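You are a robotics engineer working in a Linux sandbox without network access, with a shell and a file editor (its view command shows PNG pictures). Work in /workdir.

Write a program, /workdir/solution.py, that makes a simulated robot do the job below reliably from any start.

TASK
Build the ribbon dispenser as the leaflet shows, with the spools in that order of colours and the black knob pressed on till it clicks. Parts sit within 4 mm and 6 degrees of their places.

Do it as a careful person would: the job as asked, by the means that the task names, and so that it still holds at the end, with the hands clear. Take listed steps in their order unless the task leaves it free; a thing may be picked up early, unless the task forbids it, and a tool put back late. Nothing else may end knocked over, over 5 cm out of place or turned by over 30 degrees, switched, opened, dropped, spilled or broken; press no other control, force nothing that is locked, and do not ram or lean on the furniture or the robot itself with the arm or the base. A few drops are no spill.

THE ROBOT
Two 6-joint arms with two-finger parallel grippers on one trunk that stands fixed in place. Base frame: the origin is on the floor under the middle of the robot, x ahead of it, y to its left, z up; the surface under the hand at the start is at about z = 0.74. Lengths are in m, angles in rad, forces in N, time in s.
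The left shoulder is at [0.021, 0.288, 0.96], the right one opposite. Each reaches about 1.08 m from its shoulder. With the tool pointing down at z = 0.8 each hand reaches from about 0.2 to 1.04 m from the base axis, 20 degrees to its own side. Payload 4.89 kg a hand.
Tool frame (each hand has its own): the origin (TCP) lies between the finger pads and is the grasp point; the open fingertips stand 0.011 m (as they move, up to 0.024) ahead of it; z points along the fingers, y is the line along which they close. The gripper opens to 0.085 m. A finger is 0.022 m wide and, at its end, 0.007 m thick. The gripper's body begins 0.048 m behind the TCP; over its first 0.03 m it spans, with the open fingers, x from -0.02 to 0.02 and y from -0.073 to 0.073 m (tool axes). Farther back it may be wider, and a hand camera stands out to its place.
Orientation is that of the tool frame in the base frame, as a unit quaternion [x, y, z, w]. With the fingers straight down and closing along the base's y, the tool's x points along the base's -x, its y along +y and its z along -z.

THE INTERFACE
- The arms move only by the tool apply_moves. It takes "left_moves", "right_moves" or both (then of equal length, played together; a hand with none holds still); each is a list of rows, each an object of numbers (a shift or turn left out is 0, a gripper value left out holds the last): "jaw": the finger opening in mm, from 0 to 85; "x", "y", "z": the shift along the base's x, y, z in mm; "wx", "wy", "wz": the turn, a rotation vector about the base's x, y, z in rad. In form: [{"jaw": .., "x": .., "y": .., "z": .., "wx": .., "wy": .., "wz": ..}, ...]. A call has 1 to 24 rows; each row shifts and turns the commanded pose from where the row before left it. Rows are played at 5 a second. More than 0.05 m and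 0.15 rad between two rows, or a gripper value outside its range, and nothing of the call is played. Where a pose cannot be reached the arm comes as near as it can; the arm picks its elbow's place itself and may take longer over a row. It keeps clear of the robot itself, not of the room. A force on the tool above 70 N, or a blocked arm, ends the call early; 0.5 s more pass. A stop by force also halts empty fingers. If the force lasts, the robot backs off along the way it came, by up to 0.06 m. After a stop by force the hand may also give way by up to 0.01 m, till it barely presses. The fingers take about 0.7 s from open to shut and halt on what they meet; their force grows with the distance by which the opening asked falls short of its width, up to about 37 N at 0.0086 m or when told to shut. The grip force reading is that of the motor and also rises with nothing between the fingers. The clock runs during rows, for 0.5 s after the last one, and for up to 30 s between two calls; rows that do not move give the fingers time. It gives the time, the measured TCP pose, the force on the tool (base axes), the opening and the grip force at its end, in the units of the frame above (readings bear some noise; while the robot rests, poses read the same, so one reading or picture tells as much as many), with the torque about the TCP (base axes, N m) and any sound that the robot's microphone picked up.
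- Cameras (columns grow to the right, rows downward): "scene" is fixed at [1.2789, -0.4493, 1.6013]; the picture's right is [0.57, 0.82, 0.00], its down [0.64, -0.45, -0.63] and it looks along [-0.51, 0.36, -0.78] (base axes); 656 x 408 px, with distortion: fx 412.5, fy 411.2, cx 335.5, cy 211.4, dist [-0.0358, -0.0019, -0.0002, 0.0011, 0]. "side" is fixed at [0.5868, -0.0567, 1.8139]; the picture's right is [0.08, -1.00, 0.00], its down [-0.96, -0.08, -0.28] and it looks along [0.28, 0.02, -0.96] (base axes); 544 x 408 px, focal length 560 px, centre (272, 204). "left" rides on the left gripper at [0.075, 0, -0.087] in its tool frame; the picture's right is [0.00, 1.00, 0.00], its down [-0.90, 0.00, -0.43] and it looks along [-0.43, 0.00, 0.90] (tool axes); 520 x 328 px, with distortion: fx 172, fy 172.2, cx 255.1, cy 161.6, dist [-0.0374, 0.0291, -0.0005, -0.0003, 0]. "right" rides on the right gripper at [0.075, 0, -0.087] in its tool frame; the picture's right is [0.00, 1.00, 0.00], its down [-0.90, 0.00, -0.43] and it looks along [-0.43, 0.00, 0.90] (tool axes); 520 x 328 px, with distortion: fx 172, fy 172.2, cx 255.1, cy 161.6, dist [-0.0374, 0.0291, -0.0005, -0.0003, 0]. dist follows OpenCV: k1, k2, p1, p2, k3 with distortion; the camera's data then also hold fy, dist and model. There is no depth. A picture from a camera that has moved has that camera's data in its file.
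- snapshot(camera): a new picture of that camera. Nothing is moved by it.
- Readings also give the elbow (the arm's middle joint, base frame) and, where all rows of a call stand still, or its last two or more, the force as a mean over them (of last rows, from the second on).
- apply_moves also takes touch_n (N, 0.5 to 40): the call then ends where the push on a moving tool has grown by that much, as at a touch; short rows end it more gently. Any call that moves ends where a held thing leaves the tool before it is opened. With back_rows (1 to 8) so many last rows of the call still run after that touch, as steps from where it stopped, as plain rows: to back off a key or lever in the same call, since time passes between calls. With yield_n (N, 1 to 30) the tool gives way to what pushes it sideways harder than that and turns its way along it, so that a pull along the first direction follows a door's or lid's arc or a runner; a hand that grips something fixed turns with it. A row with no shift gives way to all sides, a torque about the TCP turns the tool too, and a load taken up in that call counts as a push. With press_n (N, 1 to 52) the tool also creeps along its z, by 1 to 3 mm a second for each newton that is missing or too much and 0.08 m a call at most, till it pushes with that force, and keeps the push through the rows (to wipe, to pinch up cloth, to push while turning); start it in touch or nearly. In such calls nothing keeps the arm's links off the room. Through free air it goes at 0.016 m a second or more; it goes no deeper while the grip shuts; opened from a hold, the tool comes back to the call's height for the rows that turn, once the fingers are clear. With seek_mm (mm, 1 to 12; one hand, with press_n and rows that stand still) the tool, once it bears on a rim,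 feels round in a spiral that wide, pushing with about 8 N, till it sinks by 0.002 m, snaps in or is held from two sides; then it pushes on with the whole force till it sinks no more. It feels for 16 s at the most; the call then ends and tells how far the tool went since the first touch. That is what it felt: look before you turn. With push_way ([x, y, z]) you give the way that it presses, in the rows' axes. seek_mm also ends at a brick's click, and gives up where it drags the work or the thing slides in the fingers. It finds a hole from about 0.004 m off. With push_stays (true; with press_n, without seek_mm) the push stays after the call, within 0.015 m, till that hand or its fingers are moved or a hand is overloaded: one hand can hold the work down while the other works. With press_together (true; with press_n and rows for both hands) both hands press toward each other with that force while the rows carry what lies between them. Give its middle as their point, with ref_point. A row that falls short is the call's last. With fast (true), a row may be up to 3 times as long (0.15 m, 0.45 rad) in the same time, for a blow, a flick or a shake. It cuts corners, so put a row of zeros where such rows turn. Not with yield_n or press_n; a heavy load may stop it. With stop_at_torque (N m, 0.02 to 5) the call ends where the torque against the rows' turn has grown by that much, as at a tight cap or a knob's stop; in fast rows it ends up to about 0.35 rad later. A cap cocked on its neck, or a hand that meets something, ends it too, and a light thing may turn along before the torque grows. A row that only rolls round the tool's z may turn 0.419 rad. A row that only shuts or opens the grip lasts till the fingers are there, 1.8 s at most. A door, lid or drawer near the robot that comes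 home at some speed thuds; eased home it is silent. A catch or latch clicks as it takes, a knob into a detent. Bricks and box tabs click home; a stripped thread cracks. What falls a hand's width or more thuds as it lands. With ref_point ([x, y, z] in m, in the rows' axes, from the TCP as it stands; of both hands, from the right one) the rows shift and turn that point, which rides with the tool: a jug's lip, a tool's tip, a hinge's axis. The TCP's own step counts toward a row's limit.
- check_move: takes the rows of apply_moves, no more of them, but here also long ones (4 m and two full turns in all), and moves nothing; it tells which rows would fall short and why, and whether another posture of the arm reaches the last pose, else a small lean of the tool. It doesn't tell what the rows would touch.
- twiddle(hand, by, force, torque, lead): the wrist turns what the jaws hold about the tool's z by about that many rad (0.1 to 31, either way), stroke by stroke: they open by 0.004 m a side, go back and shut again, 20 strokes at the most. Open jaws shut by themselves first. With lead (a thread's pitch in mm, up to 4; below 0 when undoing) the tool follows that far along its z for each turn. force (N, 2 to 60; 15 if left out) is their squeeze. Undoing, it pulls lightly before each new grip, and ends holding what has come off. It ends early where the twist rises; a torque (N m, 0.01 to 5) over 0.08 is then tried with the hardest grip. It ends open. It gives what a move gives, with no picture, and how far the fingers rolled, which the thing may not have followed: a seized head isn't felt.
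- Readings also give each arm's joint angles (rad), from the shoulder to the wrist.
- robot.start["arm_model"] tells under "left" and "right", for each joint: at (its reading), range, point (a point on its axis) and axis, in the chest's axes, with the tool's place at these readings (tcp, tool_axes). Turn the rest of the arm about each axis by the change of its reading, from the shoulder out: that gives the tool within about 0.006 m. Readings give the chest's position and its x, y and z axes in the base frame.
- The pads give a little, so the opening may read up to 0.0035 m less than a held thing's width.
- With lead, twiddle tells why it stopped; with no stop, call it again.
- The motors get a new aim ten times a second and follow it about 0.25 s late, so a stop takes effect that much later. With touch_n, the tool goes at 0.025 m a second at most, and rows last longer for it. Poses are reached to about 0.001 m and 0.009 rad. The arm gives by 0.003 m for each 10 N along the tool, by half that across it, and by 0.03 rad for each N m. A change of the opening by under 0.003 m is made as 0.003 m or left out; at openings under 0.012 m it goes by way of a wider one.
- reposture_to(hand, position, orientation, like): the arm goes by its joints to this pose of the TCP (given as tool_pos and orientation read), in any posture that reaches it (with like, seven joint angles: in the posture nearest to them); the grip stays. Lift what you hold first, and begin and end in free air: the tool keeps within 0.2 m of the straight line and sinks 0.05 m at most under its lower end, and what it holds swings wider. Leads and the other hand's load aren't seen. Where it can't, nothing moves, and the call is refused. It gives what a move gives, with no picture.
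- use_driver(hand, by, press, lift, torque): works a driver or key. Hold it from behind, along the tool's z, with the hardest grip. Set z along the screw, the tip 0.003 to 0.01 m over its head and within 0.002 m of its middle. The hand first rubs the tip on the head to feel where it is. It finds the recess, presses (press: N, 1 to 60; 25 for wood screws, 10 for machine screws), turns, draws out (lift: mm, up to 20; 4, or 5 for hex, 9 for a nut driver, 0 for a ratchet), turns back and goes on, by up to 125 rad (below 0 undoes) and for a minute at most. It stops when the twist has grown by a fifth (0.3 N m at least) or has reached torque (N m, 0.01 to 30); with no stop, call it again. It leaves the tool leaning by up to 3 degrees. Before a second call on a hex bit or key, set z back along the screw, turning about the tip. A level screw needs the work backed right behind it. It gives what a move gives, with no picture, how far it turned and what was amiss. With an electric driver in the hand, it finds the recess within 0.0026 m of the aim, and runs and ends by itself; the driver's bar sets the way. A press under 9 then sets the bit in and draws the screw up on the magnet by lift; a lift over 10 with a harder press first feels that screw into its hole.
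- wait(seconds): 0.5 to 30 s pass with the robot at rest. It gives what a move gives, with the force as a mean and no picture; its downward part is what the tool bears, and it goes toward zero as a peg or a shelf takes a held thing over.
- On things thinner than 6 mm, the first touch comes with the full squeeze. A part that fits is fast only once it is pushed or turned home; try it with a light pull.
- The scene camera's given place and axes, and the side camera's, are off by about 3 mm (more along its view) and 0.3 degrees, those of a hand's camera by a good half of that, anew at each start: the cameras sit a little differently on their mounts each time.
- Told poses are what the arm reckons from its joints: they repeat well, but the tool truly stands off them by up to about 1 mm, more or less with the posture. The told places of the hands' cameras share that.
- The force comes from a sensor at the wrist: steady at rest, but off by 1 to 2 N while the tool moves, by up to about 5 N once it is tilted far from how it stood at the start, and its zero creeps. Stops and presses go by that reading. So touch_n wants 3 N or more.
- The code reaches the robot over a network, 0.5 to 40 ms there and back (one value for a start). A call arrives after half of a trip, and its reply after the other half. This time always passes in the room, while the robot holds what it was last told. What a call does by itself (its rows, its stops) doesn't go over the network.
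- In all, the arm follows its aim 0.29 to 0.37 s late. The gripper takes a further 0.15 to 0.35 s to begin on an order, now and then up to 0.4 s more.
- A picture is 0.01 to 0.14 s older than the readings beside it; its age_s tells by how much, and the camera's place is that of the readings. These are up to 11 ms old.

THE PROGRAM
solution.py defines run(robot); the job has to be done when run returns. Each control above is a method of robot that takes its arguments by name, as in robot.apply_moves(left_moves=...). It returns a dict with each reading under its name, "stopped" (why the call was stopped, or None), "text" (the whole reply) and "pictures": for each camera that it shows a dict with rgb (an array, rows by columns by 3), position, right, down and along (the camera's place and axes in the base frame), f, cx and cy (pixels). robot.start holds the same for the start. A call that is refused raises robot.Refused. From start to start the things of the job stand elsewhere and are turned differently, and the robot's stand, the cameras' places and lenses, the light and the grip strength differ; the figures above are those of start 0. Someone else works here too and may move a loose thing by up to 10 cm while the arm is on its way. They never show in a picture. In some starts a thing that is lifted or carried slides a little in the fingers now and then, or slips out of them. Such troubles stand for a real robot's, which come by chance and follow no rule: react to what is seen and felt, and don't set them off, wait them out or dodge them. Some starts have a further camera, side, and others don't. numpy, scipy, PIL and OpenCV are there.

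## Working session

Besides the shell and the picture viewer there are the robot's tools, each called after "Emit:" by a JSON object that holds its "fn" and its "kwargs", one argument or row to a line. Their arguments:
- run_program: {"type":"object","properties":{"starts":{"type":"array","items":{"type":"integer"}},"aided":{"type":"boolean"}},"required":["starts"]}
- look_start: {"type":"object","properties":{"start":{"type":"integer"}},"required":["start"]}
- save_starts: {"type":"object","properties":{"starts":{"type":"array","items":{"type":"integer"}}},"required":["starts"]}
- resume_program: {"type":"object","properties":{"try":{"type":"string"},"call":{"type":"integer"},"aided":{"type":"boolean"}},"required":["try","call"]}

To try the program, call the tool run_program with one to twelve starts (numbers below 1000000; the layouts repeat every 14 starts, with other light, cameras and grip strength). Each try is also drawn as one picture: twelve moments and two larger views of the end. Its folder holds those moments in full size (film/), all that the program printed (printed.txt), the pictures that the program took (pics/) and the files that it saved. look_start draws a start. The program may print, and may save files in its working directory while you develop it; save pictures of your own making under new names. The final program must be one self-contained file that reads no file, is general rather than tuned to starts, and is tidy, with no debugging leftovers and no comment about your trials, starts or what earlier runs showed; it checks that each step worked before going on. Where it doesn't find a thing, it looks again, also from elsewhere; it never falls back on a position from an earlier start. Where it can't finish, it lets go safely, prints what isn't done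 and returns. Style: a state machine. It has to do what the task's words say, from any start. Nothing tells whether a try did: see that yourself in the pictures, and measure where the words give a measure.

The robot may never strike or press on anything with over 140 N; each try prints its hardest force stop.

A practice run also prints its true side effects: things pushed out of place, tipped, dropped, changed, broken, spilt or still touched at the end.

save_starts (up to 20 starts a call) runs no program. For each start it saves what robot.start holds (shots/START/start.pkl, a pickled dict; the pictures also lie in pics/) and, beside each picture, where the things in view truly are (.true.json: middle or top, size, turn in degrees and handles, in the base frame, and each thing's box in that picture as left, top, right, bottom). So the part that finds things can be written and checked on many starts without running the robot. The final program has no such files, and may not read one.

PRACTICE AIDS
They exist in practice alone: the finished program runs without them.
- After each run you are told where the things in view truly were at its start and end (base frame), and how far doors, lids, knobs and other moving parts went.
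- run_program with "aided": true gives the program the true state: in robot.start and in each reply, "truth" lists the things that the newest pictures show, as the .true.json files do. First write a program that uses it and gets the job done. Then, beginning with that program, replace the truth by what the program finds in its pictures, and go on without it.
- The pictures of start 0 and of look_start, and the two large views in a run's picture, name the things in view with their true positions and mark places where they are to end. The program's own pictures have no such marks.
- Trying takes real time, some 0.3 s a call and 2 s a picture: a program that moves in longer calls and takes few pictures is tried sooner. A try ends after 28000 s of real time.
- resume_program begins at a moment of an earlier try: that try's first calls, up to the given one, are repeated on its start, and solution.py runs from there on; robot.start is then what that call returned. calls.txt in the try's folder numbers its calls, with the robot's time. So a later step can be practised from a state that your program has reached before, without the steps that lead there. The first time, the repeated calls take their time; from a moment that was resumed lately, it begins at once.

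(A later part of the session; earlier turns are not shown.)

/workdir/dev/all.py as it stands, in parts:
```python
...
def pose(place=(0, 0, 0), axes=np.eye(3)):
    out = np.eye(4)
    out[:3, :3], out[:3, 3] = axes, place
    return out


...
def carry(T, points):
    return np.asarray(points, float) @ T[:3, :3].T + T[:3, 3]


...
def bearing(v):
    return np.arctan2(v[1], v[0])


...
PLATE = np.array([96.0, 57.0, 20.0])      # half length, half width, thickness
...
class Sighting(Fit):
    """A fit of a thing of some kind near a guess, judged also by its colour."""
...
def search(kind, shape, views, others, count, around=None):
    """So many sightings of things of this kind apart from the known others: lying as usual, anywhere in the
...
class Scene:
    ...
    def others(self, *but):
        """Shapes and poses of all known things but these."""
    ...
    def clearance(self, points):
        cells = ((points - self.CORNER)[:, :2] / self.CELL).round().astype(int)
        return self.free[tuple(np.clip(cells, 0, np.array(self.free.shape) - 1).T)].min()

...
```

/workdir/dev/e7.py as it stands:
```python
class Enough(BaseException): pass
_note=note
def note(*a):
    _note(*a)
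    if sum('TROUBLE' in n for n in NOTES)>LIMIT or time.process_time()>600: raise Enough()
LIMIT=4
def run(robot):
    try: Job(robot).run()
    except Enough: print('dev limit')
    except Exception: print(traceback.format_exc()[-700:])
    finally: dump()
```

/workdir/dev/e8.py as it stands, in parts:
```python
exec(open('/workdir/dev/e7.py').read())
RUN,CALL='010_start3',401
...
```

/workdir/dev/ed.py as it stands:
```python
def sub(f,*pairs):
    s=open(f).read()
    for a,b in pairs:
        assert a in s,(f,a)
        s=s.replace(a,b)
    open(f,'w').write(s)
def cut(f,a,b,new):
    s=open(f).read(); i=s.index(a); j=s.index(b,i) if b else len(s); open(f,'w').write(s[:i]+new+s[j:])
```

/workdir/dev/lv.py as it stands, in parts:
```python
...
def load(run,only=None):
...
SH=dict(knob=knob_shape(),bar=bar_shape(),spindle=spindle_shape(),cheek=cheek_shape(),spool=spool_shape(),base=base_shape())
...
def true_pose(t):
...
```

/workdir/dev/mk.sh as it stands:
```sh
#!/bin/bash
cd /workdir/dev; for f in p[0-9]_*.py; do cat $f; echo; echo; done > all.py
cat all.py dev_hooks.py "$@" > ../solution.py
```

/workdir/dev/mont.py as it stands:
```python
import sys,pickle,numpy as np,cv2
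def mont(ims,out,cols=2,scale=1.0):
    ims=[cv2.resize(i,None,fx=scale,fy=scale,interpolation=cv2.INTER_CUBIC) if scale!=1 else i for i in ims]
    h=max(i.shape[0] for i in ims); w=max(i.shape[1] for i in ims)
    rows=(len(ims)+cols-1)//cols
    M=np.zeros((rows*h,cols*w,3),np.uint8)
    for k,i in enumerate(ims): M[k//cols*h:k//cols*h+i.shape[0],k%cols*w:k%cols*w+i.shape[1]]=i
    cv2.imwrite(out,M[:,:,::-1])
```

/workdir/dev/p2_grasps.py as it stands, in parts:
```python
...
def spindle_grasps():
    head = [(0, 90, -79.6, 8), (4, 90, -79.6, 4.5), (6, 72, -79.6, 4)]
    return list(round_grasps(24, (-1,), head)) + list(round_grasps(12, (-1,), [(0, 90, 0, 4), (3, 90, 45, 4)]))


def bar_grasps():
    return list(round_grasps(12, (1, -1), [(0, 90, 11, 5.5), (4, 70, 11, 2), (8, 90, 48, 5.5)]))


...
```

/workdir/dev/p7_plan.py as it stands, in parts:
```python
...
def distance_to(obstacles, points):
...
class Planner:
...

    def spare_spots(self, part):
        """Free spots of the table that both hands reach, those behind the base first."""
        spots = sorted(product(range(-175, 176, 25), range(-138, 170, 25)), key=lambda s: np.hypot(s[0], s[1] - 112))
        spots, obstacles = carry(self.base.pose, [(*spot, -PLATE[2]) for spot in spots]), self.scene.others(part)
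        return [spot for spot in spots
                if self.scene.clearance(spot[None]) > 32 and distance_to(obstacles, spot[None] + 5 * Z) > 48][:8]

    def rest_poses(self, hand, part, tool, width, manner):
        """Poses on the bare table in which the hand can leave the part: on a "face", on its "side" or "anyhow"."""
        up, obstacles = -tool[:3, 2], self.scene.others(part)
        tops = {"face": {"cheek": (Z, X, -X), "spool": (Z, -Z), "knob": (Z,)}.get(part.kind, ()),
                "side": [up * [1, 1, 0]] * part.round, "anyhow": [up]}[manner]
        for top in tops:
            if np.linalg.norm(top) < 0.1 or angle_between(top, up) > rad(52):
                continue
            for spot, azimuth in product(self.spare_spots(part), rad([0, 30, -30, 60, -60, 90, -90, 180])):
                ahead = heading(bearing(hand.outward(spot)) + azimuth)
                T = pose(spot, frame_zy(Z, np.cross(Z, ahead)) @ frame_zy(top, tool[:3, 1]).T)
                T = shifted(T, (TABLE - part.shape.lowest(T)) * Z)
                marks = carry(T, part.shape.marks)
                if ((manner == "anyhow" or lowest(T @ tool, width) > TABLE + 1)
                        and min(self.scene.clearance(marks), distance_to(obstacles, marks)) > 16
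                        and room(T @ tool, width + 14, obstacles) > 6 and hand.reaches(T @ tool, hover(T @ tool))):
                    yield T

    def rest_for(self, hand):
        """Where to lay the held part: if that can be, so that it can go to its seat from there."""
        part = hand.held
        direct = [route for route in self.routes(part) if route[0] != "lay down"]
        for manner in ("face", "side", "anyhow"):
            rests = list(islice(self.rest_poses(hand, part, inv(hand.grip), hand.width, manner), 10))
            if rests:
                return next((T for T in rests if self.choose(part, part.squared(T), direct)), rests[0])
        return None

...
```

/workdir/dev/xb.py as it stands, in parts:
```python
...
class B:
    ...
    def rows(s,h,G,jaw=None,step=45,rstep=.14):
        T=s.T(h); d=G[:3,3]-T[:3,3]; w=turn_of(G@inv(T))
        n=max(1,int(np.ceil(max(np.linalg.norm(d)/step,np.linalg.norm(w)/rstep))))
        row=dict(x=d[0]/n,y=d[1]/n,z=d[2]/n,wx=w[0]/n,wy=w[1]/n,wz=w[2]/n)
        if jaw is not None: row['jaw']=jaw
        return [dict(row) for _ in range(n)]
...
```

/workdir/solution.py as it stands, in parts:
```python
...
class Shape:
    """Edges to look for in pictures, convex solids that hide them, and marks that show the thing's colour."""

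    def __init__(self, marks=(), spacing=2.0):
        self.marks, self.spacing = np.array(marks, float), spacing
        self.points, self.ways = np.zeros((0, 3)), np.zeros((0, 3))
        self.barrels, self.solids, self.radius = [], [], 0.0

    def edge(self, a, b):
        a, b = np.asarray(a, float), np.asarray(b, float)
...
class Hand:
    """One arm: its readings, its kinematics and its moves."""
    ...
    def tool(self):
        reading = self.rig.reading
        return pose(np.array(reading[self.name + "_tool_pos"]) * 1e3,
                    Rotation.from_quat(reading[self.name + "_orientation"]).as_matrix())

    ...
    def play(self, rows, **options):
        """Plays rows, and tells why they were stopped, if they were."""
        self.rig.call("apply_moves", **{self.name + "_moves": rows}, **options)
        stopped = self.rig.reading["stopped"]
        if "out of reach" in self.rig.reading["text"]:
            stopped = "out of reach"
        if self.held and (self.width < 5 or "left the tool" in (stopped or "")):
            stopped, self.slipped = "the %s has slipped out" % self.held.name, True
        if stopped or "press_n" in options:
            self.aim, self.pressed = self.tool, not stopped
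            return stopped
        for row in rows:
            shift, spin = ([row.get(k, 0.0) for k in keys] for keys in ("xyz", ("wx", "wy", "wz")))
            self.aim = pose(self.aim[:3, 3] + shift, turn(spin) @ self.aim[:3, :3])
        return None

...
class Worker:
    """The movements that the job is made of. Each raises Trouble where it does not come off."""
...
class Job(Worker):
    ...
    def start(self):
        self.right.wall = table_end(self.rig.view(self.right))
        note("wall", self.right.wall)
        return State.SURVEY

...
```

```bash
cd /workdir/dev; ./py - <<'E'
from ed import *
cut('p7_plan.py','    def spare_spots','    def rest_poses','''    def spare_spots(self, part):
        """Free spots of the table that both hands reach, well apart, those behind the base first."""
        grid = sorted(product(range(-200, 201, 25), range(-138, 170, 25)), key=lambda s: np.hypot(s[0], s[1] - 112))
        obstacles, spots = self.scene.others(part), []
        for spot in carry(self.base.pose, [(*at, -PLATE[2]) for at in grid]):
            if (len(spots) < 8 and self.scene.clearance(spot[None]) > 32 and distance_to(obstacles, spot[None] + 5 * Z) > 48
                    and all(np.linalg.norm(spot - other) > 45 for other in spots) and spot[0] < 900 + 40 * (not spots)):
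                spots.append(spot)
        return spots

''')
sub('p7_plan.py',("hand.width, manner), 10))","hand.width, manner), 20))"))
sub('p2_grasps.py',("[(0, 90, 0, 4), (3, 90, 45, 4)]","[(0, 90, 0, 4), (3, 90, 45, 4), (8, 65, 0, -2)]"),("(4, 70, 11, 2), (8, 90, 48, 5.5)]","(4, 70, 11, -0.5), (8, 90, 48, 5.5), (10, 55, 11, -5.5)]"))
E
./mk.sh e7.py; (time ./py t6.py knob 36; ./py t6.py bar 36) > /tmp/k.txt 2>&1 & (time ./py t6.py spindle 60) > /tmp/c.txt 2>&1; wait; cat /tmp/k.txt /tmp/c.txt | cut -c1-200; grep -h "closed guide" ../runs/013*/notes.txt
```

```text
knob [((0, 1), 11), ((0, 2), 1), ((1, 2), 12), ((2, 1), 6), ((2, 2), 6)]

real	1m7.618s
user	1m4.648s
sys	0m0.306s
start16 0 [954.4  73.6 748.4] base [804.4 -50.9] gap 13 ['NOWAY'] 4.4s
start19 0 [945.2 -88.8 748.4] base [764.8   7.6] gap 66 ['NOWAY'] 4.1s
bar [((0, 'NOWAY'), 2), ((0, 1), 34)]
start16 0 [954.4  73.6 749.3] base [804.1 -47.8] gap 8 ['NOWAY'] 3.2s
start14 0 [945.2 -88.8 749.3] base [764.4 -29.3] gap 75 ['NOWAY'] 4.1s
start16 0 [953.7   4.7 749.3] base [804.1 -47.8] gap 7 ['NOWAY'] 3.1s
spindle [((0, 'NOWAY'), 3), ((0, 1), 40), ((0, 2), 16), ((0, 3), 1)]

real	0m54.312s
user	0m52.032s
sys	0m0.375s
794/127 closed guide bar 11.5 [-0.2  1.4 -0.3] [-0.2  0.3 -0.2] lean 0
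812/153 closed guide bar 11.5 [0.5 0.2 1.2] [-0.2  0.3  0.4] lean 1
788/123 closed guide bar 11.5 [0.3 0.3 0.8] [-0.2  0.5 -0.3] lean 0
874/166 closed guide bar 11.6 [ 0.4 -0.8  0.1] [0.5 0.1 0.1] lean 1
754/132 closed guide bar 11.7 [ 0.8 -0.7  0.8] [0.6 0.  0.2] lean 0
813/127 closed guide bar 11.5 [ 0.2  0.4 -0.3] [0.8 0.  0.4] lean 0
909/160 closed guide bar 11.5 [-0.2 -0.6  0.6] [-0.1  0.3 -0.2] lean 0
774/113 closed guide bar 11.6 [ 0.  -1.4  0.4] [ 0.   0.5 -0.4] lean 1
```

```bash
cd /workdir/dev; cat > e9.py <<'E'
exec(open('/workdir/dev/e7.py').read().replace('>600','>1100'))
LIMIT=11
_travel=Worker.travel; _play=Hand.play; DROPS={}; RNG=[]
def travel_(s,hand,goal,**k):
    p=hand.held
    if not RNG:
        RNG.append(np.random.default_rng(int(s.rig.robot.start['pictures']['scene']['rgb'].sum())))
        r=RNG[0]; sc=s.scene
        pool=[sc.cheeks[r.integers(2)],sc.spools[r.integers(1,3)],sc.spools[r.integers(3,5)],sc.spindle,sc.knob,sc.bar]
        for i in r.choice(6,3,replace=False): DROPS[pool[i]]=r.integers(2) if pool[i].kind in('spool','knob') else 0
    if p in DROPS:
        DROPS[p]-=1
        if DROPS[p]<0: hand.drop=True; del DROPS[p]
    _travel(s,hand,goal,**k)
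def play_(s,rows,**o):
    if getattr(s,'drop',False) and s.held and len(rows)>3:
        s.drop=False; k=int(RNG[0].integers(3,min(len(rows),16))); rows=[dict(r) for r in rows[:k+3]]
        rows[k-1]['jaw']=min(85.,s.width+22); held,s.held=s.held,None
        _play(s,rows); _play(s,[{'jaw':85.}]); s.held=held; s.slipped=True
        note('DROP',held.name,k,(s.tool@s.grip)[:3,3]); print(NOTES[-1][:70])
        return 'the %s has slipped out'%held.name
    return _play(s,rows,**o)
Worker.travel=travel_; Hand.play=play_
E
./mk.sh e9.py; python3 -c "import ast;ast.parse(open('/workdir/solution.py').read())"
```

```text
(no output)
```

Emit:
{"fn": "run_program", "kwargs": {
  "starts": [100,101,102,103,104,105,106,107,108,109,110,111],
  "aided": true
}}

```text
start 100: the program ran to its end; ended at 763 s after 259 calls; force stops 0; side effects: none; picture: runs/014_start100/film.png
truly, at the start (base frame, m): dispenser base middle [0.803, -0.048, 0.755], turned -87.0 degrees; purple satin spool middle [0.775, 0.291, 0.757], turned -80.0 degrees; teal satin spool middle [0.787, 0.099, 0.754], turned -75.0 degrees; yellow satin spool middle [0.788, 0.364, 0.757], turned 16.0 degrees; pink satin spool middle [0.87, 0.104, 0.751], turned 121.0 degrees; red satin spool middle [0.918, 0.257, 0.755], turned 153.0 degrees; beech cheek middle [0.857, -0.232, 0.777], turned -90.0 degrees; beech cheek middle [0.857, -0.292, 0.777], turned -90.0 degrees; spindle middle [0.776, -0.312, 0.76], turned 0.0 degrees; brass guide bar middle [0.722, -0.312, 0.76], turned -180.0 degrees; end knob middle [0.661, -0.294, 0.75], turned 62.0 degrees; frame board middle [0.807, -0.317, 0.749], turned -90.0 degrees; spool board middle [0.824, 0.257, 0.743], turned -80.0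 degrees
truly, at the end (base frame, m): dispenser base middle [0.803, -0.048, 0.755], turned -87.0 degrees; purple satin spool middle [0.775, 0.291, 0.757], turned -80.0 degrees; teal satin spool middle [0.787, 0.099, 0.754], turned -75.0 degrees; yellow satin spool middle [0.788, 0.364, 0.757], turned 16.0 degrees; pink satin spool middle [0.87, 0.104, 0.751], turned 121.0 degrees; red satin spool middle [0.918, 0.257, 0.755], turned 153.0 degrees; beech cheek middle [0.785, 0.003, 0.773], turned -13.0 degrees; beech cheek middle [0.857, -0.292, 0.777], turned -90.0 degrees; spindle middle [0.776, -0.312, 0.76], turned 0.0 degrees; brass guide bar middle [0.722, -0.312, 0.76], turned -180.0 degrees; end knob middle [0.661, -0.294, 0.75], turned 62.0 degrees
144/66 DROP left cheek 12 [799.6  23.1 789.6]
144/66 TROUBLE right hand: the left cheek has slipped out
207/145 TROUBLE no way to take the left cheek
272/177 TROUBLE the left cheek is not where it was
359/242 TROUBLE the left cheek is not where it was
447/294 TROUBLE the left cheek is not where it was
540/349 TROUBLE the left cheek is not where it was
592/401 TROUBLE the left cheek is not where it was
668/446 TROUBLE no way to take the left cheek
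747/486 TROUBLE the left cheek is not where it was
Not fitted: left cheek, right cheek, spool 1, spool 2, spool 3, spool 4, spool 5, spindle, knob, guide bar (the left cheek is not where it was).

start 101: the program ran to its end; ended at 1071 s after 682 calls; force stops 0; side effects: none; picture: runs/014_start101/film.png
truly, at the start (base frame, m): dispenser base middle [0.837, -0.081, 0.755], turned 156.0 degrees; purple satin spool middle [0.76, 0.245, 0.757], turned -90.0 degrees; teal satin spool middle [0.822, 0.061, 0.755], turned 13.0 degrees; yellow satin spool middle [0.844, 0.287, 0.757], turned -90.0 degrees; pink satin spool middle [0.711, 0.101, 0.756], turned 125.0 degrees; red satin spool middle [0.844, 0.203, 0.757], turned -90.0 degrees; beech cheek middle [0.823, -0.288, 0.777], turned -80.0 degrees; beech cheek middle [0.834, -0.347, 0.777], turned -80.0 degrees; spindle middle [0.757, -0.381, 0.76], turned 10.0 degrees; brass guide bar middle [0.704, -0.39, 0.76], turned -170.0 degrees; end knob middle [0.984, -0.451, 0.75], turned -69.0 degrees; spool board middle [0.802, 0.203, 0.743], turned -90.0 degrees; frame board middle [0.789, -0.38, 0.749], turned -80.0 degrees
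truly, at the end (base frame, m): dispenser base middle [0.764, -0.096, 0.755], turned -90.0 degrees; purple satin spool middle [0.78, -0.045, 0.785], turned 0.0 degrees; teal satin spool middle [0.78, -0.07, 0.785], turned 180.0 degrees; yellow satin spool middle [0.78, -0.097, 0.785], turned 0.0 degrees; pink satin spool middle [0.78, -0.122, 0.786], turned 0.0 degrees; red satin spool middle [0.782, -0.149, 0.785], turned 179.0 degrees; beech cheek middle [0.765, -0.026, 0.777], turned -90.0 degrees; beech cheek middle [0.766, -0.166, 0.777], turned -90.0 degrees; spindle middle [0.781, -0.097, 0.785], turned 0.0 degrees; brass guide bar middle [0.735, -0.096, 0.778], turned 0.0 degrees; end knob middle [0.781, -0.009, 0.785], turned 0.0 degrees
17/10 TROUBLE the base is not to be seen
468/101 DROP spool 4 11 [743.4  75.2 863.9]
468/101 TROUBLE left hand: the spool 4 has slipped out
681/139 DROP spindle 10 [ 777.7 -279.1  786.2]
681/139 TROUBLE right hand: the spindle has slipped out
962/181 DROP guide bar 13 [ 720.8 -230.9  871.9]
962/181 TROUBLE right hand: the guide bar has slipped out
The ribbon dispenser is built.

start 102: the program ran to its end; ended at 658 s after 401 calls; force stops 0; side effects: none; picture: runs/014_start102/film.png
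truly, at the start (base frame, m): dispenser base middle [0.824, -0.044, 0.755], turned 18.0 degrees; purple satin spool middle [0.773, 0.291, 0.757], turned -93.0 degrees; teal satin spool middle [0.845, 0.148, 0.757], turned 97.0 degrees; yellow satin spool middle [0.828, 0.36, 0.757], turned 15.0 degrees; pink satin spool middle [0.723, 0.177, 0.757], turned -179.0 degrees; red satin spool middle [0.919, 0.265, 0.754], turned -60.0 degrees; beech cheek middle [0.844, -0.237, 0.777], turned -100.0 degrees; beech cheek middle [0.834, -0.296, 0.777], turned -100.0 degrees; spindle middle [0.751, -0.302, 0.76], turned -10.0 degrees; brass guide bar middle [0.697, -0.292, 0.76], turned 170.0 degrees; end knob middle [0.866, -0.352, 0.756], turned -134.0 degrees; frame board middle [0.78, -0.312, 0.749], turned -100.0 degrees; spool board middle [0.812, 0.247, 0.743], turned -93.0 degrees
truly, at the end (base frame, m): dispenser base middle [0.766, -0.027, 0.755], turned -90.0 degrees; purple satin spool middle [0.773, 0.291, 0.757], turned -93.0 degrees; teal satin spool middle [0.845, 0.148, 0.757], turned 97.0 degrees; yellow satin spool middle [0.828, 0.36, 0.757], turned 15.0 degrees; pink satin spool middle [0.723, 0.177, 0.757], turned -179.0 degrees; red satin spool middle [0.919, 0.265, 0.754], turned -60.0 degrees; beech cheek middle [0.799, -0.199, 0.755], turned -96.0 degrees; beech cheek middle [0.767, 0.043, 0.777], turned -90.0 degrees; spindle middle [0.75, -0.302, 0.76], turned -10.0 degrees; brass guide bar middle [0.697, -0.293, 0.76], turned 170.0 degrees; end knob middle [0.865, -0.353, 0.756], turned -134.0 degrees
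35/16 TROUBLE the base is not where it was
238/88 DROP right cheek 7 [766.8 -99.7 816.7]
238/88 TROUBLE right hand: the right cheek has slipped out
303/144 TROUBLE no way to take the right cheek
356/159 TROUBLE no way to take the right cheek
409/176 TROUBLE no way to take the right cheek
452/181 TROUBLE no way to take the right cheek
493/186 TROUBLE no way to take the right cheek
534/191 TROUBLE no way to take the right cheek
577/197 TROUBLE no way to take the right cheek
621/205 TROUBLE no way to take the right cheek
Not fitted: right cheek, spool 1, spool 2, spool 3, spool 4, spool 5, spindle, knob, guide bar (no way to take the right cheek).

start 103: the program ran to its end; ended at 713 s after 395 calls; force stops 0; side effects: none; picture: runs/014_start103/film.png
truly, at the start (base frame, m): dispenser base middle [0.838, 0.03, 0.755], turned -107.0 degrees; purple satin spool middle [0.804, 0.399, 0.757], turned -67.0 degrees; teal satin spool middle [0.894, 0.219, 0.757], turned -90.0 degrees; yellow satin spool middle [0.901, 0.379, 0.757], turned 8.0 degrees; pink satin spool middle [0.777, 0.187, 0.757], turned 3.0 degrees; red satin spool middle [0.983, 0.296, 0.751], turned -11.0 degrees; beech cheek middle [0.884, -0.177, 0.777], turned -91.0 degrees; beech cheek middle [0.883, -0.237, 0.777], turned -91.0 degrees; spindle middle [0.802, -0.255, 0.76], turned -1.0 degrees; brass guide bar middle [0.748, -0.254, 0.76], turned 179.0 degrees; end knob middle [1.025, -0.294, 0.75], turned -156.0 degrees; frame board middle [0.833, -0.261, 0.749], turned -91.0 degrees
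truly, at the end (base frame, m): dispenser base middle [0.764, 0.002, 0.755], turned -90.0 degrees; purple satin spool middle [0.804, 0.399, 0.757], turned -67.0 degrees; teal satin spool middle [0.894, 0.219, 0.757], turned -90.0 degrees; yellow satin spool middle [0.901, 0.379, 0.757], turned 8.0 degrees; pink satin spool middle [0.777, 0.187, 0.757], turned 3.0 degrees; red satin spool middle [0.983, 0.296, 0.751], turned -11.0 degrees; beech cheek middle [0.766, 0.072, 0.777], turned -90.0 degrees; beech cheek middle [0.702, -0.127, 0.765], turned -89.0 degrees; spindle middle [0.802, -0.255, 0.76], turned -1.0 degrees; brass guide bar middle [0.748, -0.254, 0.76], turned 179.0 degrees; end knob middle [1.025, -0.294, 0.75], turned -156.0 degrees
18/9 TROUBLE the base is not to be seen
247/79 DROP right cheek 8 [765.1 -67.8 816.9]
247/79 TROUBLE right hand: the right cheek has slipped out
314/152 TROUBLE no way to take the right cheek
409/211 TROUBLE no way to take the right cheek
476/215 TROUBLE no way to take the right cheek
517/220 TROUBLE no way to take the right cheek
556/224 TROUBLE no way to take the right cheek
595/229 TROUBLE no way to take the right cheek
634/234 TROUBLE no way to take the right cheek
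675/239 TROUBLE no way to take the right cheek
Not fitted: right cheek, spool 1, spool 2, spool 3, spool 4, spool 5, spindle, knob, guide bar (no way to take the right cheek).

start 104: the program ran to its end; ended at 1153 s after 713 calls; force stops 0; side effects: none; picture: runs/014_start104/film.png
truly, at the start (base frame, m): dispenser base middle [0.887, -0.028, 0.755], turned -30.0 degrees; purple satin spool middle [0.815, 0.358, 0.757], turned -118.0 degrees; teal satin spool middle [0.896, 0.151, 0.754], turned -92.0 degrees; yellow satin spool middle [0.899, 0.379, 0.757], turned -87.0 degrees; pink satin spool middle [0.8, 0.145, 0.754], turned 27.0 degrees; red satin spool middle [0.952, 0.299, 0.755], turned 167.0 degrees; beech cheek middle [0.913, -0.189, 0.777], turned -87.0 degrees; beech cheek middle [0.916, -0.249, 0.777], turned -87.0 degrees; spindle middle [0.836, -0.273, 0.76], turned 3.0 degrees; brass guide bar middle [0.782, -0.275, 0.76], turned -177.0 degrees; end knob middle [0.72, -0.26, 0.75], turned 65.0 degrees; frame board middle [0.867, -0.276, 0.749], turned -87.0 degrees
truly, at the end (base frame, m): dispenser base middle [0.765, -0.024, 0.755], turned -87.0 degrees; purple satin spool middle [0.779, 0.028, 0.785], turned 3.0 degrees; teal satin spool middle [0.782, 0.003, 0.785], turned 3.0 degrees; yellow satin spool middle [0.781, -0.023, 0.786], turned 3.0 degrees; pink satin spool middle [0.783, -0.049, 0.785], turned -177.0 degrees; red satin spool middle [0.784, -0.075, 0.785], turned 3.0 degrees; beech cheek middle [0.77, -0.094, 0.777], turned -87.0 degrees; beech cheek middle [0.763, 0.046, 0.777], turned -87.0 degrees; spindle middle [0.782, -0.024, 0.785], turned -177.0 degrees; brass guide bar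 middle [0.736, -0.025, 0.778], turned 3.0 degrees; end knob middle [0.777, 0.064, 0.785], turned -177.0 degrees
18/10 TROUBLE the base is not to be seen
194/77 DROP left cheek 12 [764.6  50.  844.8]
194/77 TROUBLE right hand: the left cheek has slipped out
604/188 DROP spool 3 6 [782.5 -22.9 845. ]
604/188 TROUBLE right hand: the spool 3 has slipped out
882/232 DROP spindle 5 [ 789.1 -201.3  844.4]
882/232 TROUBLE right hand: the spindle has slipped out
The ribbon dispenser is built.

start 105: the program ran to its end; ended at 1121 s after 701 calls; force stops 0; side effects: none; picture: runs/014_start105/film.png
truly, at the start (base frame, m): dispenser base middle [0.86, -0.017, 0.755], turned -180.0 degrees; purple satin spool middle [0.798, 0.339, 0.757], turned -127.0 degrees; teal satin spool middle [0.911, 0.21, 0.757], turned 75.0 degrees; yellow satin spool middle [0.877, 0.367, 0.757], turned -102.0 degrees; pink satin spool middle [0.78, 0.225, 0.757], turned -163.0 degrees; red satin spool middle [0.985, 0.272, 0.751], turned 178.0 degrees; beech cheek middle [0.907, -0.182, 0.777], turned -90.0 degrees; beech cheek middle [0.907, -0.242, 0.777], turned -90.0 degrees; spindle middle [0.826, -0.262, 0.76], turned 0.0 degrees; brass guide bar middle [0.772, -0.262, 0.76], turned -180.0 degrees; end knob middle [0.977, -0.322, 0.753], turned -160.0 degrees; spool board middle [0.852, 0.303, 0.743], turned -90.0 degrees; frame board middle [0.857, -0.267, 0.749], turned -90.0 degrees
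truly, at the end (base frame, m): dispenser base middle [0.765, -0.004, 0.755], turned -90.0 degrees; purple satin spool middle [0.783, 0.049, 0.786], turned 0.0 degrees; teal satin spool middle [0.783, 0.022, 0.786], turned 179.0 degrees; yellow satin spool middle [0.782, -0.004, 0.786], turned 0.0 degrees; pink satin spool middle [0.783, -0.03, 0.785], turned -180.0 degrees; red satin spool middle [0.784, -0.056, 0.785], turned 0.0 degrees; beech cheek middle [0.766, 0.066, 0.777], turned -90.0 degrees; beech cheek middle [0.767, -0.074, 0.777], turned -90.0 degrees; spindle middle [0.783, -0.004, 0.785], turned 0.0 degrees; brass guide bar middle [0.737, -0.004, 0.778], turned 0.0 degrees; end knob middle [0.782, 0.084, 0.785], turned 0.0 degrees
397/81 DROP spool 3 5 [852.9 313.5 863.6]
397/81 TROUBLE left hand: the spool 3 has slipped out
674/122 DROP spindle 7 [ 781.8 -180.6  815.2]
674/122 TROUBLE right hand: the spindle has slipped out
913/160 DROP knob 9 [821.   59.9 875.3]
913/160 TROUBLE left hand: the knob has slipped out
The ribbon dispenser is built.

start 106: the program ran to its end; ended at 1452 s after 915 calls; force stops 0; side effects: none; picture: runs/014_start106/film.png
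truly, at the start (base frame, m): dispenser base middle [0.79, 0.012, 0.755], turned -41.0 degrees; purple satin spool middle [0.76, 0.345, 0.757], turned -90.0 degrees; teal satin spool middle [0.85, 0.168, 0.755], turned -139.0 degrees; yellow satin spool middle [0.775, 0.417, 0.757], turned 10.0 degrees; pink satin spool middle [0.759, 0.237, 0.757], turned -157.0 degrees; red satin spool middle [0.873, 0.282, 0.757], turned -86.0 degrees; beech cheek middle [0.85, -0.178, 0.777], turned -91.0 degrees; beech cheek middle [0.849, -0.238, 0.777], turned -91.0 degrees; spindle middle [0.768, -0.257, 0.76], turned -1.0 degrees; brass guide bar middle [0.714, -0.256, 0.76], turned 179.0 degrees; end knob middle [0.893, -0.358, 0.756], turned 138.0 degrees; frame board middle [0.799, -0.262, 0.749], turned -91.0 degrees; spool board middle [0.802, 0.303, 0.743], turned -90.0 degrees
truly, at the end (base frame, m): dispenser base middle [0.769, 0.004, 0.755], turned -89.0 degrees; purple satin spool middle [0.784, 0.058, 0.786], turned 1.0 degrees; teal satin spool middle [0.786, 0.03, 0.786], turned 1.0 degrees; yellow satin spool middle [0.785, 0.005, 0.786], turned -179.0 degrees; pink satin spool middle [0.785, -0.021, 0.786], turned -179.0 degrees; red satin spool middle [0.787, -0.047, 0.786], turned -179.0 degrees; beech cheek middle [0.769, 0.074, 0.777], turned -89.0 degrees; beech cheek middle [0.771, -0.066, 0.777], turned -89.0 degrees; spindle middle [0.786, -0.003, 0.785], turned 1.0 degrees; brass guide bar middle [0.714, -0.256, 0.76], turned 179.0 degrees; end knob middle [0.881, 0.079, 0.752], turned 67.0 degrees
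413/84 DROP spool 3 5 [785.1   2.5 861.8]
413/84 TROUBLE right hand: the spool 3 has slipped out
682/113 DROP spindle 5 [ 785.3 -177.3  843.6]
682/113 TROUBLE right hand: the spindle has slipped out
878/142 DROP knob 13 [807.6  70.6 879.2]
878/142 TROUBLE left hand: the knob has slipped out
990/163 TROUBLE the fingers did not close on the knob
1052/172 TROUBLE the fingers did not close on the knob
1115/179 TROUBLE the fingers did not close on the knob
1232/193 TROUBLE the knob does not go into its place
1305/202 TROUBLE the knob is not where it was
1401/218 TROUBLE the right hand met something beside the dispenser
Not fitted: knob, guide bar (the right hand met something beside the dispenser).

start 107: the program ran to its end; ended at 468 s after 262 calls; force stops 0; side effects: none; picture: runs/014_start107/film.png
truly, at the start (base frame, m): dispenser base middle [0.905, -0.067, 0.755], turned -25.0 degrees; purple satin spool middle [0.825, 0.303, 0.757], turned 30.0 degrees; teal satin spool middle [0.818, 0.207, 0.757], turned 45.0 degrees; yellow satin spool middle [0.93, 0.368, 0.757], turned 149.0 degrees; pink satin spool middle [0.768, 0.08, 0.751], turned -169.0 degrees; red satin spool middle [0.954, 0.267, 0.754], turned -176.0 degrees; beech cheek middle [0.904, -0.234, 0.777], turned -94.0 degrees; beech cheek middle [0.899, -0.294, 0.777], turned -94.0 degrees; spindle middle [0.817, -0.308, 0.76], turned -4.0 degrees; brass guide bar middle [0.763, -0.304, 0.76], turned 176.0 degrees; end knob middle [1.042, -0.305, 0.75], turned -82.0 degrees; spool board middle [0.852, 0.253, 0.743], turned -90.0 degrees; frame board middle [0.848, -0.315, 0.749], turned -94.0 degrees
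truly, at the end (base frame, m): dispenser base middle [0.766, -0.069, 0.755], turned -90.0 degrees; purple satin spool middle [0.825, 0.303, 0.757], turned 30.0 degrees; teal satin spool middle [0.818, 0.207, 0.757], turned 45.0 degrees; yellow satin spool middle [0.93, 0.368, 0.757], turned 149.0 degrees; pink satin spool middle [0.768, 0.08, 0.751], turned -169.0 degrees; red satin spool middle [0.954, 0.267, 0.754], turned -176.0 degrees; beech cheek middle [0.872, -0.072, 0.783], turned -90.0 degrees; beech cheek middle [0.899, -0.295, 0.777], turned -94.0 degrees; spindle middle [0.817, -0.309, 0.76], turned -4.0 degrees; brass guide bar middle [0.763, -0.304, 0.76], turned 176.0 degrees; end knob middle [1.042, -0.305, 0.75], turned -82.0 degrees
164/71 DROP left cheek 10 [765.4   1.5 844.3]
164/71 TROUBLE right hand: the left cheek has slipped out
210/98 TROUBLE no way to take the left cheek
247/105 TROUBLE no way to take the left cheek
281/114 TROUBLE no way to take the left cheek
319/121 TROUBLE no way to take the left cheek
351/129 TROUBLE no way to take the left cheek
389/137 TROUBLE no way to take the left cheek
424/145 TROUBLE no way to take the left cheek
460/152 TROUBLE no way to take the left cheek
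Not fitted: left cheek, right cheek, spool 1, spool 2, spool 3, spool 4, spool 5, spindle, knob, guide bar (no way to take the left cheek).

start 108: the program ran to its end; ended at 1142 s after 709 calls; force stops 0; side effects: none; picture: runs/014_start108/film.png
truly, at the start (base frame, m): dispenser base middle [0.861, -0.093, 0.755], turned -124.0 degrees; purple satin spool middle [0.82, 0.303, 0.757], turned 175.0 degrees; teal satin spool middle [0.895, 0.066, 0.756], turned 8.0 degrees; yellow satin spool middle [0.898, 0.279, 0.757], turned -90.0 degrees; pink satin spool middle [0.766, 0.086, 0.756], turned -81.0 degrees; red satin spool middle [0.903, 0.179, 0.757], turned 24.0 degrees; beech cheek middle [0.907, -0.282, 0.777], turned -90.0 degrees; beech cheek middle [0.907, -0.342, 0.777], turned -90.0 degrees; spindle middle [0.826, -0.362, 0.76], turned 0.0 degrees; brass guide bar middle [0.772, -0.362, 0.76], turned -180.0 degrees; end knob middle [0.933, -0.411, 0.756], turned -51.0 degrees; spool board middle [0.856, 0.195, 0.743], turned -90.0 degrees; frame board middle [0.857, -0.367, 0.749], turned -90.0 degrees
truly, at the end (base frame, m): dispenser base middle [0.764, -0.078, 0.755], turned -90.0 degrees; purple satin spool middle [0.781, -0.026, 0.785], turned 180.0 degrees; teal satin spool middle [0.78, -0.052, 0.786], turned 0.0 degrees; yellow satin spool middle [0.781, -0.078, 0.785], turned 0.0 degrees; pink satin spool middle [0.781, -0.104, 0.785], turned -179.0 degrees; red satin spool middle [0.781, -0.13, 0.785], turned 180.0 degrees; beech cheek middle [0.764, -0.148, 0.777], turned -90.0 degrees; beech cheek middle [0.766, -0.008, 0.777], turned -91.0 degrees; spindle middle [0.781, -0.078, 0.785],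 turned 179.0 degrees; brass guide bar middle [0.735, -0.078, 0.778], turned -1.0 degrees; end knob middle [0.782, 0.009, 0.785], turned -5.0 degrees
456/114 DROP spool 4 9 [771.7  77.  863.1]
456/114 TROUBLE left hand: the spool 4 has slipped out
677/153 DROP spindle 7 [ 783.7 -260.2  815.3]
677/153 TROUBLE right hand: the spindle has slipped out
834/180 TROUBLE right hand: the knob has slipped out
1018/211 DROP guide bar 6 [ 751.7 -221.5  871.4]
1018/211 TROUBLE right hand: the guide bar has slipped out
The ribbon dispenser is built.

start 109: the program ran to its end; ended at 1074 s after 684 calls; force stops 0; side effects: none; picture: runs/014_start109/film.png
truly, at the start (base frame, m): dispenser base middle [0.859, -0.024, 0.755], turned 40.0 degrees; purple satin spool middle [0.831, 0.299, 0.757], turned -92.0 degrees; teal satin spool middle [0.911, 0.171, 0.757], turned -92.0 degrees; yellow satin spool middle [0.917, 0.338, 0.757], turned -92.0 degrees; pink satin spool middle [0.829, 0.215, 0.757], turned -92.0 degrees; red satin spool middle [0.945, 0.258, 0.757], turned 37.0 degrees; beech cheek middle [0.907, -0.232, 0.777], turned -90.0 degrees; beech cheek middle [0.907, -0.292, 0.777], turned -90.0 degrees; spindle middle [0.826, -0.312, 0.76], turned 0.0 degrees; brass guide bar middle [0.772, -0.312, 0.76], turned -180.0 degrees; end knob middle [0.709, -0.275, 0.75], turned -95.0 degrees
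truly, at the end (base frame, m): dispenser base middle [0.764, -0.027, 0.755], turned -89.0 degrees; purple satin spool middle [0.779, 0.026, 0.786], turned 1.0 degrees; teal satin spool middle [0.78, 0.0, 0.785], turned 1.0 degrees; yellow satin spool middle [0.78, -0.026, 0.786], turned 1.0 degrees; pink satin spool middle [0.781, -0.052, 0.786], turned 2.0 degrees; red satin spool middle [0.777, 0.016, 0.823], turned 57.0 degrees; beech cheek middle [0.763, 0.043, 0.777], turned -89.0 degrees; beech cheek middle [0.767, -0.097, 0.777], turned -89.0 degrees; spindle middle [0.826, -0.313, 0.76], turned 0.0 degrees; brass guide bar middle [0.772, -0.313, 0.76], turned 180.0 degrees; end knob middle [0.709, -0.275, 0.75], turned -95.0 degrees; spool board middle [0.872, 0.256, 0.743], turned -92.0 degrees; frame board middle [0.857, -0.318, 0.749], turned -90.0 degrees; leaflet middle [1.162, -0.044, 0.873], turned -100.0 degrees
165/70 DROP left cheek 3 [ 869.2 -156.8  845.4]
165/70 TROUBLE right hand: the left cheek has slipped out
314/103 TROUBLE the spool 1 is not where it was
663/148 TROUBLE right hand: stopped in row 14 (left hand): the held thing left the tool; the commanded pose is
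668/148 TROUBLE left hand: the spool 5 has slipped out
732/158 DROP spool 5 6 [781.5 -32.1 876.6]
732/158 TROUBLE left hand: the spool 5 has slipped out
780/167 TROUBLE the spool 1 is not where it was
836/174 TROUBLE the spool 1 is not where it was
891/182 TROUBLE the spool 1 is not where it was
936/189 TROUBLE the spool 1 is not where it was
982/196 TROUBLE the spool 1 is not where it was
1027/204 TROUBLE the spool 1 is not where it was
1074/212 TROUBLE the spool 1 is not where it was
dev limit

start 110: the program ran to its end; ended at 1247 s after 795 calls; force stops 0; side effects: none; picture: runs/014_start110/film.png
truly, at the start (base frame, m): dispenser base middle [0.837, -0.008, 0.755], turned -75.0 degrees; purple satin spool middle [0.752, 0.353, 0.757], turned -92.0 degrees; teal satin spool middle [0.785, 0.18, 0.756], turned 50.0 degrees; yellow satin spool middle [0.854, 0.409, 0.757], turned -85.0 degrees; pink satin spool middle [0.749, 0.269, 0.757], turned -92.0 degrees; red satin spool middle [0.887, 0.307, 0.755], turned -169.0 degrees; beech cheek middle [0.857, -0.182, 0.777], turned -90.0 degrees; beech cheek middle [0.857, -0.242, 0.777], turned -90.0 degrees; spindle middle [0.776, -0.262, 0.76], turned 0.0 degrees; brass guide bar middle [0.722, -0.262, 0.76], turned -180.0 degrees; end knob middle [0.833, -0.326, 0.756], turned 68.0 degrees; frame board middle [0.807, -0.267, 0.749], turned -90.0 degrees; spool board middle [0.792, 0.31, 0.743], turned -92.0 degrees
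truly, at the end (base frame, m): dispenser base middle [0.766, -0.003, 0.755], turned -90.0 degrees; purple satin spool middle [0.782, 0.05, 0.786], turned 0.0 degrees; teal satin spool middle [0.784, 0.024, 0.786], turned -180.0 degrees; yellow satin spool middle [0.784, -0.002, 0.786], turned -180.0 degrees; pink satin spool middle [0.783, -0.028, 0.786], turned 0.0 degrees; red satin spool middle [0.784, -0.055, 0.786], turned 0.0 degrees; beech cheek middle [0.767, 0.067, 0.777], turned -90.0 degrees; beech cheek middle [0.767, -0.072, 0.777], turned -90.0 degrees; spindle middle [0.783, -0.003, 0.785], turned -180.0 degrees; brass guide bar middle [0.737, -0.003, 0.778], turned 0.0 degrees; end knob middle [0.783, 0.085, 0.785], turned -180.0 degrees
331/92 DROP spool 2 15 [772.5 150.7 850.4]
331/92 TROUBLE left hand: the spool 2 has slipped out
626/140 DROP spool 5 3 [837.5 238.1 861.9]
626/140 TROUBLE left hand: the spool 5 has slipped out
772/169 DROP spindle 6 [ 781.8 -178.1  815. ]
772/169 TROUBLE right hand: the spindle has slipped out
819/181 TROUBLE no way to take the spindle
863/189 TROUBLE no way to take the spindle
910/197 TROUBLE no way to take the spindle
The ribbon dispenser is built.

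start 111: the program ran to its end; ended at 1269 s after 816 calls; force stops 0; side effects: none; picture: runs/014_start111/film.png
truly, at the start (base frame, m): dispenser base middle [0.767, -0.106, 0.755], turned 178.0 degrees; purple satin spool middle [0.789, 0.292, 0.757], turned 98.0 degrees; teal satin spool middle [0.865, 0.112, 0.757], turned -21.0 degrees; yellow satin spool middle [0.861, 0.283, 0.757], turned -93.0 degrees; pink satin spool middle [0.738, 0.126, 0.757], turned -96.0 degrees; red satin spool middle [0.84, 0.208, 0.757], turned 153.0 degrees; beech cheek middle [0.841, -0.265, 0.777], turned -86.0 degrees; beech cheek middle [0.846, -0.325, 0.777], turned -86.0 degrees; spindle middle [0.766, -0.351, 0.76], turned 4.0 degrees; brass guide bar middle [0.713, -0.355, 0.76], turned -176.0 degrees; end knob middle [0.944, -0.47, 0.75], turned 30.0 degrees; frame board middle [0.798, -0.353, 0.749], turned -86.0 degrees; spool board middle [0.815, 0.201, 0.743], turned -93.0 degrees
truly, at the end (base frame, m): dispenser base middle [0.767, -0.068, 0.755], turned -90.0 degrees; purple satin spool middle [0.785, -0.016, 0.785], turned 180.0 degrees; teal satin spool middle [0.783, -0.042, 0.786], turned 0.0 degrees; yellow satin spool middle [0.785, -0.068, 0.785], turned -1.0 degrees; pink satin spool middle [0.785, -0.094, 0.786], turned 0.0 degrees; red satin spool middle [0.783, -0.12, 0.785], turned 0.0 degrees; beech cheek middle [0.768, 0.002, 0.777], turned -90.0 degrees; beech cheek middle [0.768, -0.138, 0.777], turned -90.0 degrees; spindle middle [0.784, -0.069, 0.785], turned 0.0 degrees; brass guide bar middle [0.738, -0.069, 0.778], turned 0.0 degrees; end knob middle [0.784, 0.019, 0.785], turned 180.0 degrees
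158/66 DROP left cheek 3 [ 817.8 -182.6  843.1]
158/66 TROUBLE right hand: the left cheek has slipped out
585/125 DROP spool 5 7 [784.2  95.3 865.8]
585/125 TROUBLE left hand: the spool 5 has slipped out
681/144 TROUBLE the spool 5 sits badly in the hand
888/175 TROUBLE the base is not where it was
959/182 DROP knob 13 [880.3 -92.6 853.8]
959/182 TROUBLE right hand: the knob has slipped out
1030/195 TROUBLE left hand: the knob has slipped out
The ribbon dispenser is built.
```

```bash
cd /workdir/runs; for s in 101 103 104 102; do echo == $s; head -14 014_start$s/notes.txt | cut -c1-150; done; head -6 013_start17/notes.txt; head -6 013_start19/notes.txt
```

```text
== 101
0/1 == START base #0
0/1 wall -676.0
0/1 == SURVEY base #1
17/10 TROUBLE the base is not to be seen
17/10 == RECOVER base #17
28/10 == SURVEY base #18
44/16   found base s0.67 w0.62 t1.0 n2526 at [837.6 -78.3 760.6] v14
44/18   found leaflet s0.47 w0.29 t0.9 n629 at [977.3 -10.8 742.9] v14
44/19 == NEXT base #33
44/19 == SET_BASE base #33
44/20 base path (790, -90) (765, -100) 11 60 5
44/20 choose slide right
55/20 base s0.95 w0.90 n952 at [838.  -78.8 760.9] v15 d [ 0.4 -0.4  0.3] [0.  0.  0.1]
57/20 base s0.94 w0.85 n1775 at [838.  -78.6 761. ] v16 d [-0.   0.2  0.1] [ 0.1  0.  -0. ]
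== 103
0/1 == START base #0
0/2 wall -578.0
0/2 == SURVEY base #1
18/9 TROUBLE the base is not to be seen
18/9 == RECOVER base #17
28/9 == SURVEY base #18
44/17   found base s0.60 w0.37 t1.0 n2380 at [834.8  28.5 756.8] v14
44/20   found leaflet s0.58 w0.48 t0.9 n881 at [1023.5  -12.3  741.1] v14
44/21 == NEXT base #33
44/21 == SET_BASE base #33
44/22 base path (765, 10) (765, 0) 214 10 2
44/22 choose slide left
63/22 base s0.98 w0.95 n978 at [836.8  29.9 753.5] v15 d [ 2.   1.4 -3.3] [ 0.2 -0.3  0.1]
65/22 base s0.97 w0.93 n1817 at [836.9  29.8 753.9] v16 d [ 0.  -0.1  0.3] [ 0.1 -0.3 -0. ]
== 104
0/1 == START base #0
0/1 wall -580.0
0/1 == SURVEY base #1
18/10 TROUBLE the base is not to be seen
18/10 == RECOVER base #17
28/10 == SURVEY base #18
45/17   found base s0.68 w0.45 t1.0 n2777 at [882.8 -26.7 762. ] v14
45/21   found leaflet s0.57 w0.42 t0.9 n826 at [1038.8   33.5  742.2] v14
45/21 == NEXT base #33
45/21 == SET_BASE base #33
45/22 base path (840, -30) (765, -20) 9 1 15
45/22 choose slide left
64/22 base s0.88 w0.80 n876 at [883.7 -26.9 763.3] v15 d [ 0.9 -0.2  1.3] [-0.  -0.4 -0.5]
65/22 base s0.89 w0.84 n1676 at [883.7 -27.  763.3] v16 d [ 0.  -0.1  0. ] [ 0.1 -0.2  0. ]
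== 102
0/1 == START base #0
0/2 wall -636.0
0/2 == SURVEY base #1
18/10   found base s0.75 w0.62 t1.0 n4023 at [820.8 -47.8 758.7] v7
18/10   found base s0.58 w0.40 t0.8 n3281 at [845.4 -39.8 758.7] v7
18/13   found leaflet s0.40 w0.28 t0.9 n762 at [974.7  58.3 740.6] v7
18/14 == NEXT base #17
18/14 == SET_BASE base #17
18/15 base path (765, -30) (765, -30) 12 0 0
18/15 choose slide right
33/15 base s0.96 w0.94 n961 at [825.7 -46.6 759.3] v8 d [5.  1.2 0.6] [0.2 0.2 0.1]
35/16 base s0.56 w0.31 n1054 at [825.7 -46.6 759.3] v9 d [ 0. -0.  0.] [ 0.1  0.1 -0. ]
35/16 TROUBLE the base is not where it was
35/16 == RECOVER base #21
0/1 == START base #0
0/1 wall -676.0
0/1 == SURVEY base #1
18/8   found base s0.60 w0.43 t1.0 n3328 at [834.7 -76.8 756.5] v7
18/11   found leaflet s0.57 w0.41 t0.9 n1066 at [975.6  -9.8 742.3] v7
18/11 == NEXT base #17
0/1 == START base #0
0/1 wall -576.0
0/1 == SURVEY base #1
14/9   found base s0.76 w0.51 t1.0 n4337 at [838.2  28.3 758.7] v7
14/12   found leaflet s0.58 w0.32 t1.0 n952 at [1021.7   -9.3  742.8] v7
14/12 == NEXT base #17
```

```bash
cd /workdir/dev; sed -n 15,22p ../runs/014_start102/notes.txt | cut -c1-150; grep -h "calibrate" ../runs/014*/notes.txt | cut -d' ' -f3,4,5,10- | sed 's/.*\] \[\(.*\)\] \[\(.*\)\]$/\1 | \2/' | tr '\n' ';'; cat > t5.py <<'E'
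from lv import *
for run in('014_start101','014_start103','014_start104'):
    V=load(run,range(1,8))[1:8]; t=[t for v in V for t in v.log['truth'] if t['name']=='dispenser base'][0]; print(run,t['centre'],t['yaw'],[v.log['cam'][0] for v in V])
    S=search('base',SH['base'],V,[],10)
    for s in S[:6]: print('  ',s.pose[:3,3],'%.0f'%np.degrees(bearing(s.pose[:3,0])),'s%.2f w%.2f t%.2f n%d'%(s.share,s.weakest,s.tint,s.count))
    T=true_pose(t)[1]
    for vs in(V,V[:3],V[3:]):
        s=Sighting('base',SH['base'],T,vs,[]); print('  true',s.pose[:3,3],'s%.2f w%.2f t%.2f n%d'%(s.share,s.weakest,s.tint,s.count))
E
./py t5.py
```

```text
40/16 == SURVEY base #23
56/16 confirm base s0.17 w0.09 t0.6 n398 at [827.  -46.6 760.4] v16 d [1.3 0.  1. ] [ 0.1  0.  -2.4]
56/22   found base s0.78 w0.53 t1.0 n2939 at [848.1   0.2 758.4] v16
56/22 == NEXT base #38
56/22 == SET_BASE base #38
56/23 base path (765, -30) (765, -30) 214 0 0
56/23 choose slide right
66/23 base s0.96 w0.94 n965 at [852.5   0.6 759.1] v17 d [4.4 0.5 0.7] [ 0.3  0.2 -0.1]
-0.3  0.3 -2.2 | -6.1 -1.4 -1.1;-0.7 -0.7 -0.9 | -5.2  3.1  1.1; 2.1  0.3 -3.4 | -4.6  1.9 -1. ;-2.4 -0.5  0.4 | -1.7 -0.1  1.7;0.7 3.  0.8 | -3.2  2.8 -3.1; 0.7 -2.4  0.1 | -3.6  3.4  1.9; 0.8  1.8 -4.5 | -3.8 -0.2 -4.9; 1.2 -1.  -3.6 | -1.   1.8  3. ; 1.  -0.6  5.9 | -3.3 -1.3  4.9;0.9 1.6 2.2 | -4.7  0.9  5.2;-1.7 -1.1 -0.1 | -1.1  2.7 -3. ; 0.  -1.3 -0.2 | -3.7  7.8 -2.8; 0.7  2.  -6.  | -4.8  2.   0.9;-0.3 -1.6  0.1 | -3.6  1.7  5.3; 1.1 -1.3  0.8 | -4.9 -0.4  0.4;-1.3 -0.5 -2.4 | -2.6  3.   3.1; 0.2 -1.4 -2.  | -3.7 -2.5  0.7; 0.2 -0.3  3.3 | -5.   4.5  2.2; 0.3  0.6 -0.2 | -6.4 -0.2  0.3;-0.5 -1.3 -3.4 | -4.6 -0.7  4.6; 0.2 -1.3 -1.7 | -4.3  1.3  2.1;-0.6  1.1 -0.5 | -5.9  1.5  3.1; 1.8 -0.1 -1.5 | -7.  -2.5  0.2; 0.2 -1.1  0.7 | -3.5  0.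   2.8;014_start101 [0.837, -0.081, 0.755] 156.0 ['l', 'l', 'l', 'r', 'r', 'r', 'r']
   [836.8 -77.3 760. ] 155 s0.52 w0.26 t1.00 n2838
   [836.  -78.5 760.8] -24 s0.41 w0.34 t1.00 n2273
   [788.  -57.7 761.7] 156 s0.46 w0.38 t0.81 n2208
   [880.7 -98.1 761.9] 156 s0.41 w0.21 t0.73 n2441
   [796.6 -61.8 761.4] -23 s0.30 w0.06 t0.87 n1472
   [858.1 551.2 758.5] 178 s0.20 w0.22 t0.90 n315
  true [835.9 -78.6 761.7] s0.65 w0.65 t1.00 n3558
  true [835.5 -84.1 756.1] s0.82 w0.76 t1.00 n2248
  true [836.2 -78.3 761.6] s0.87 w0.80 t1.00 n2361
014_start103 [0.838, 0.03, 0.755] -107.0 ['l', 'l', 'l', 'r', 'r', 'r', 'r']
   [838.1  29.5 756. ] -106 s0.46 w0.29 t0.99 n2659
   [833.4  30.7 757.4] 72 s0.42 w0.22 t0.98 n2406
   [841.1  56.5 758.5] -113 s0.29 w0.17 t0.80 n1629
   [824.2  -2.5 758.9] -109 s0.32 w0.19 t0.88 n1709
   [827.7  -3.  760.5] 72 s0.24 w0.17 t0.88 n1311
   [780.3  44.5 760.8] 73 s0.32 w0.17 t0.77 n1504
  true [838.9  29.3 756.1] s0.47 w0.34 t0.98 n2711
  true [836.9  27.8 753.9] s0.86 w0.84 t1.00 n2486
  true [841.5  28.8 757. ] s0.84 w0.81 t1.00 n2393
014_start104 [0.887, -0.028, 0.755] -30.0 ['l', 'l', 'l', 'r', 'r', 'r', 'r']
   [881.  -32.1 761.3] -29 s0.46 w0.37 t1.00 n2714
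   [881.4 -31.5 760. ] 150 s0.35 w0.27 t1.00 n2094
   [921.3 -52.9 762. ] -31 s0.41 w0.16 t0.83 n2380
   [836.3  -3.4 763.1] -30 s0.47 w0.22 t0.77 n2611
   [923.2 -55.1 760.6] 149 s0.33 w0.16 t0.83 n1959
   [836.6 -11.3 758.4] 151 s0.22 w0.08 t0.81 n1224
  true [882.7 -29.8 762.1] s0.66 w0.36 t1.00 n3826
  true [887.5 -31.  759.7] s0.37 w0.22 t1.00 n905
  true [882.6 -29.4 761.6] s0.84 w0.75 t1.00 n2821
```

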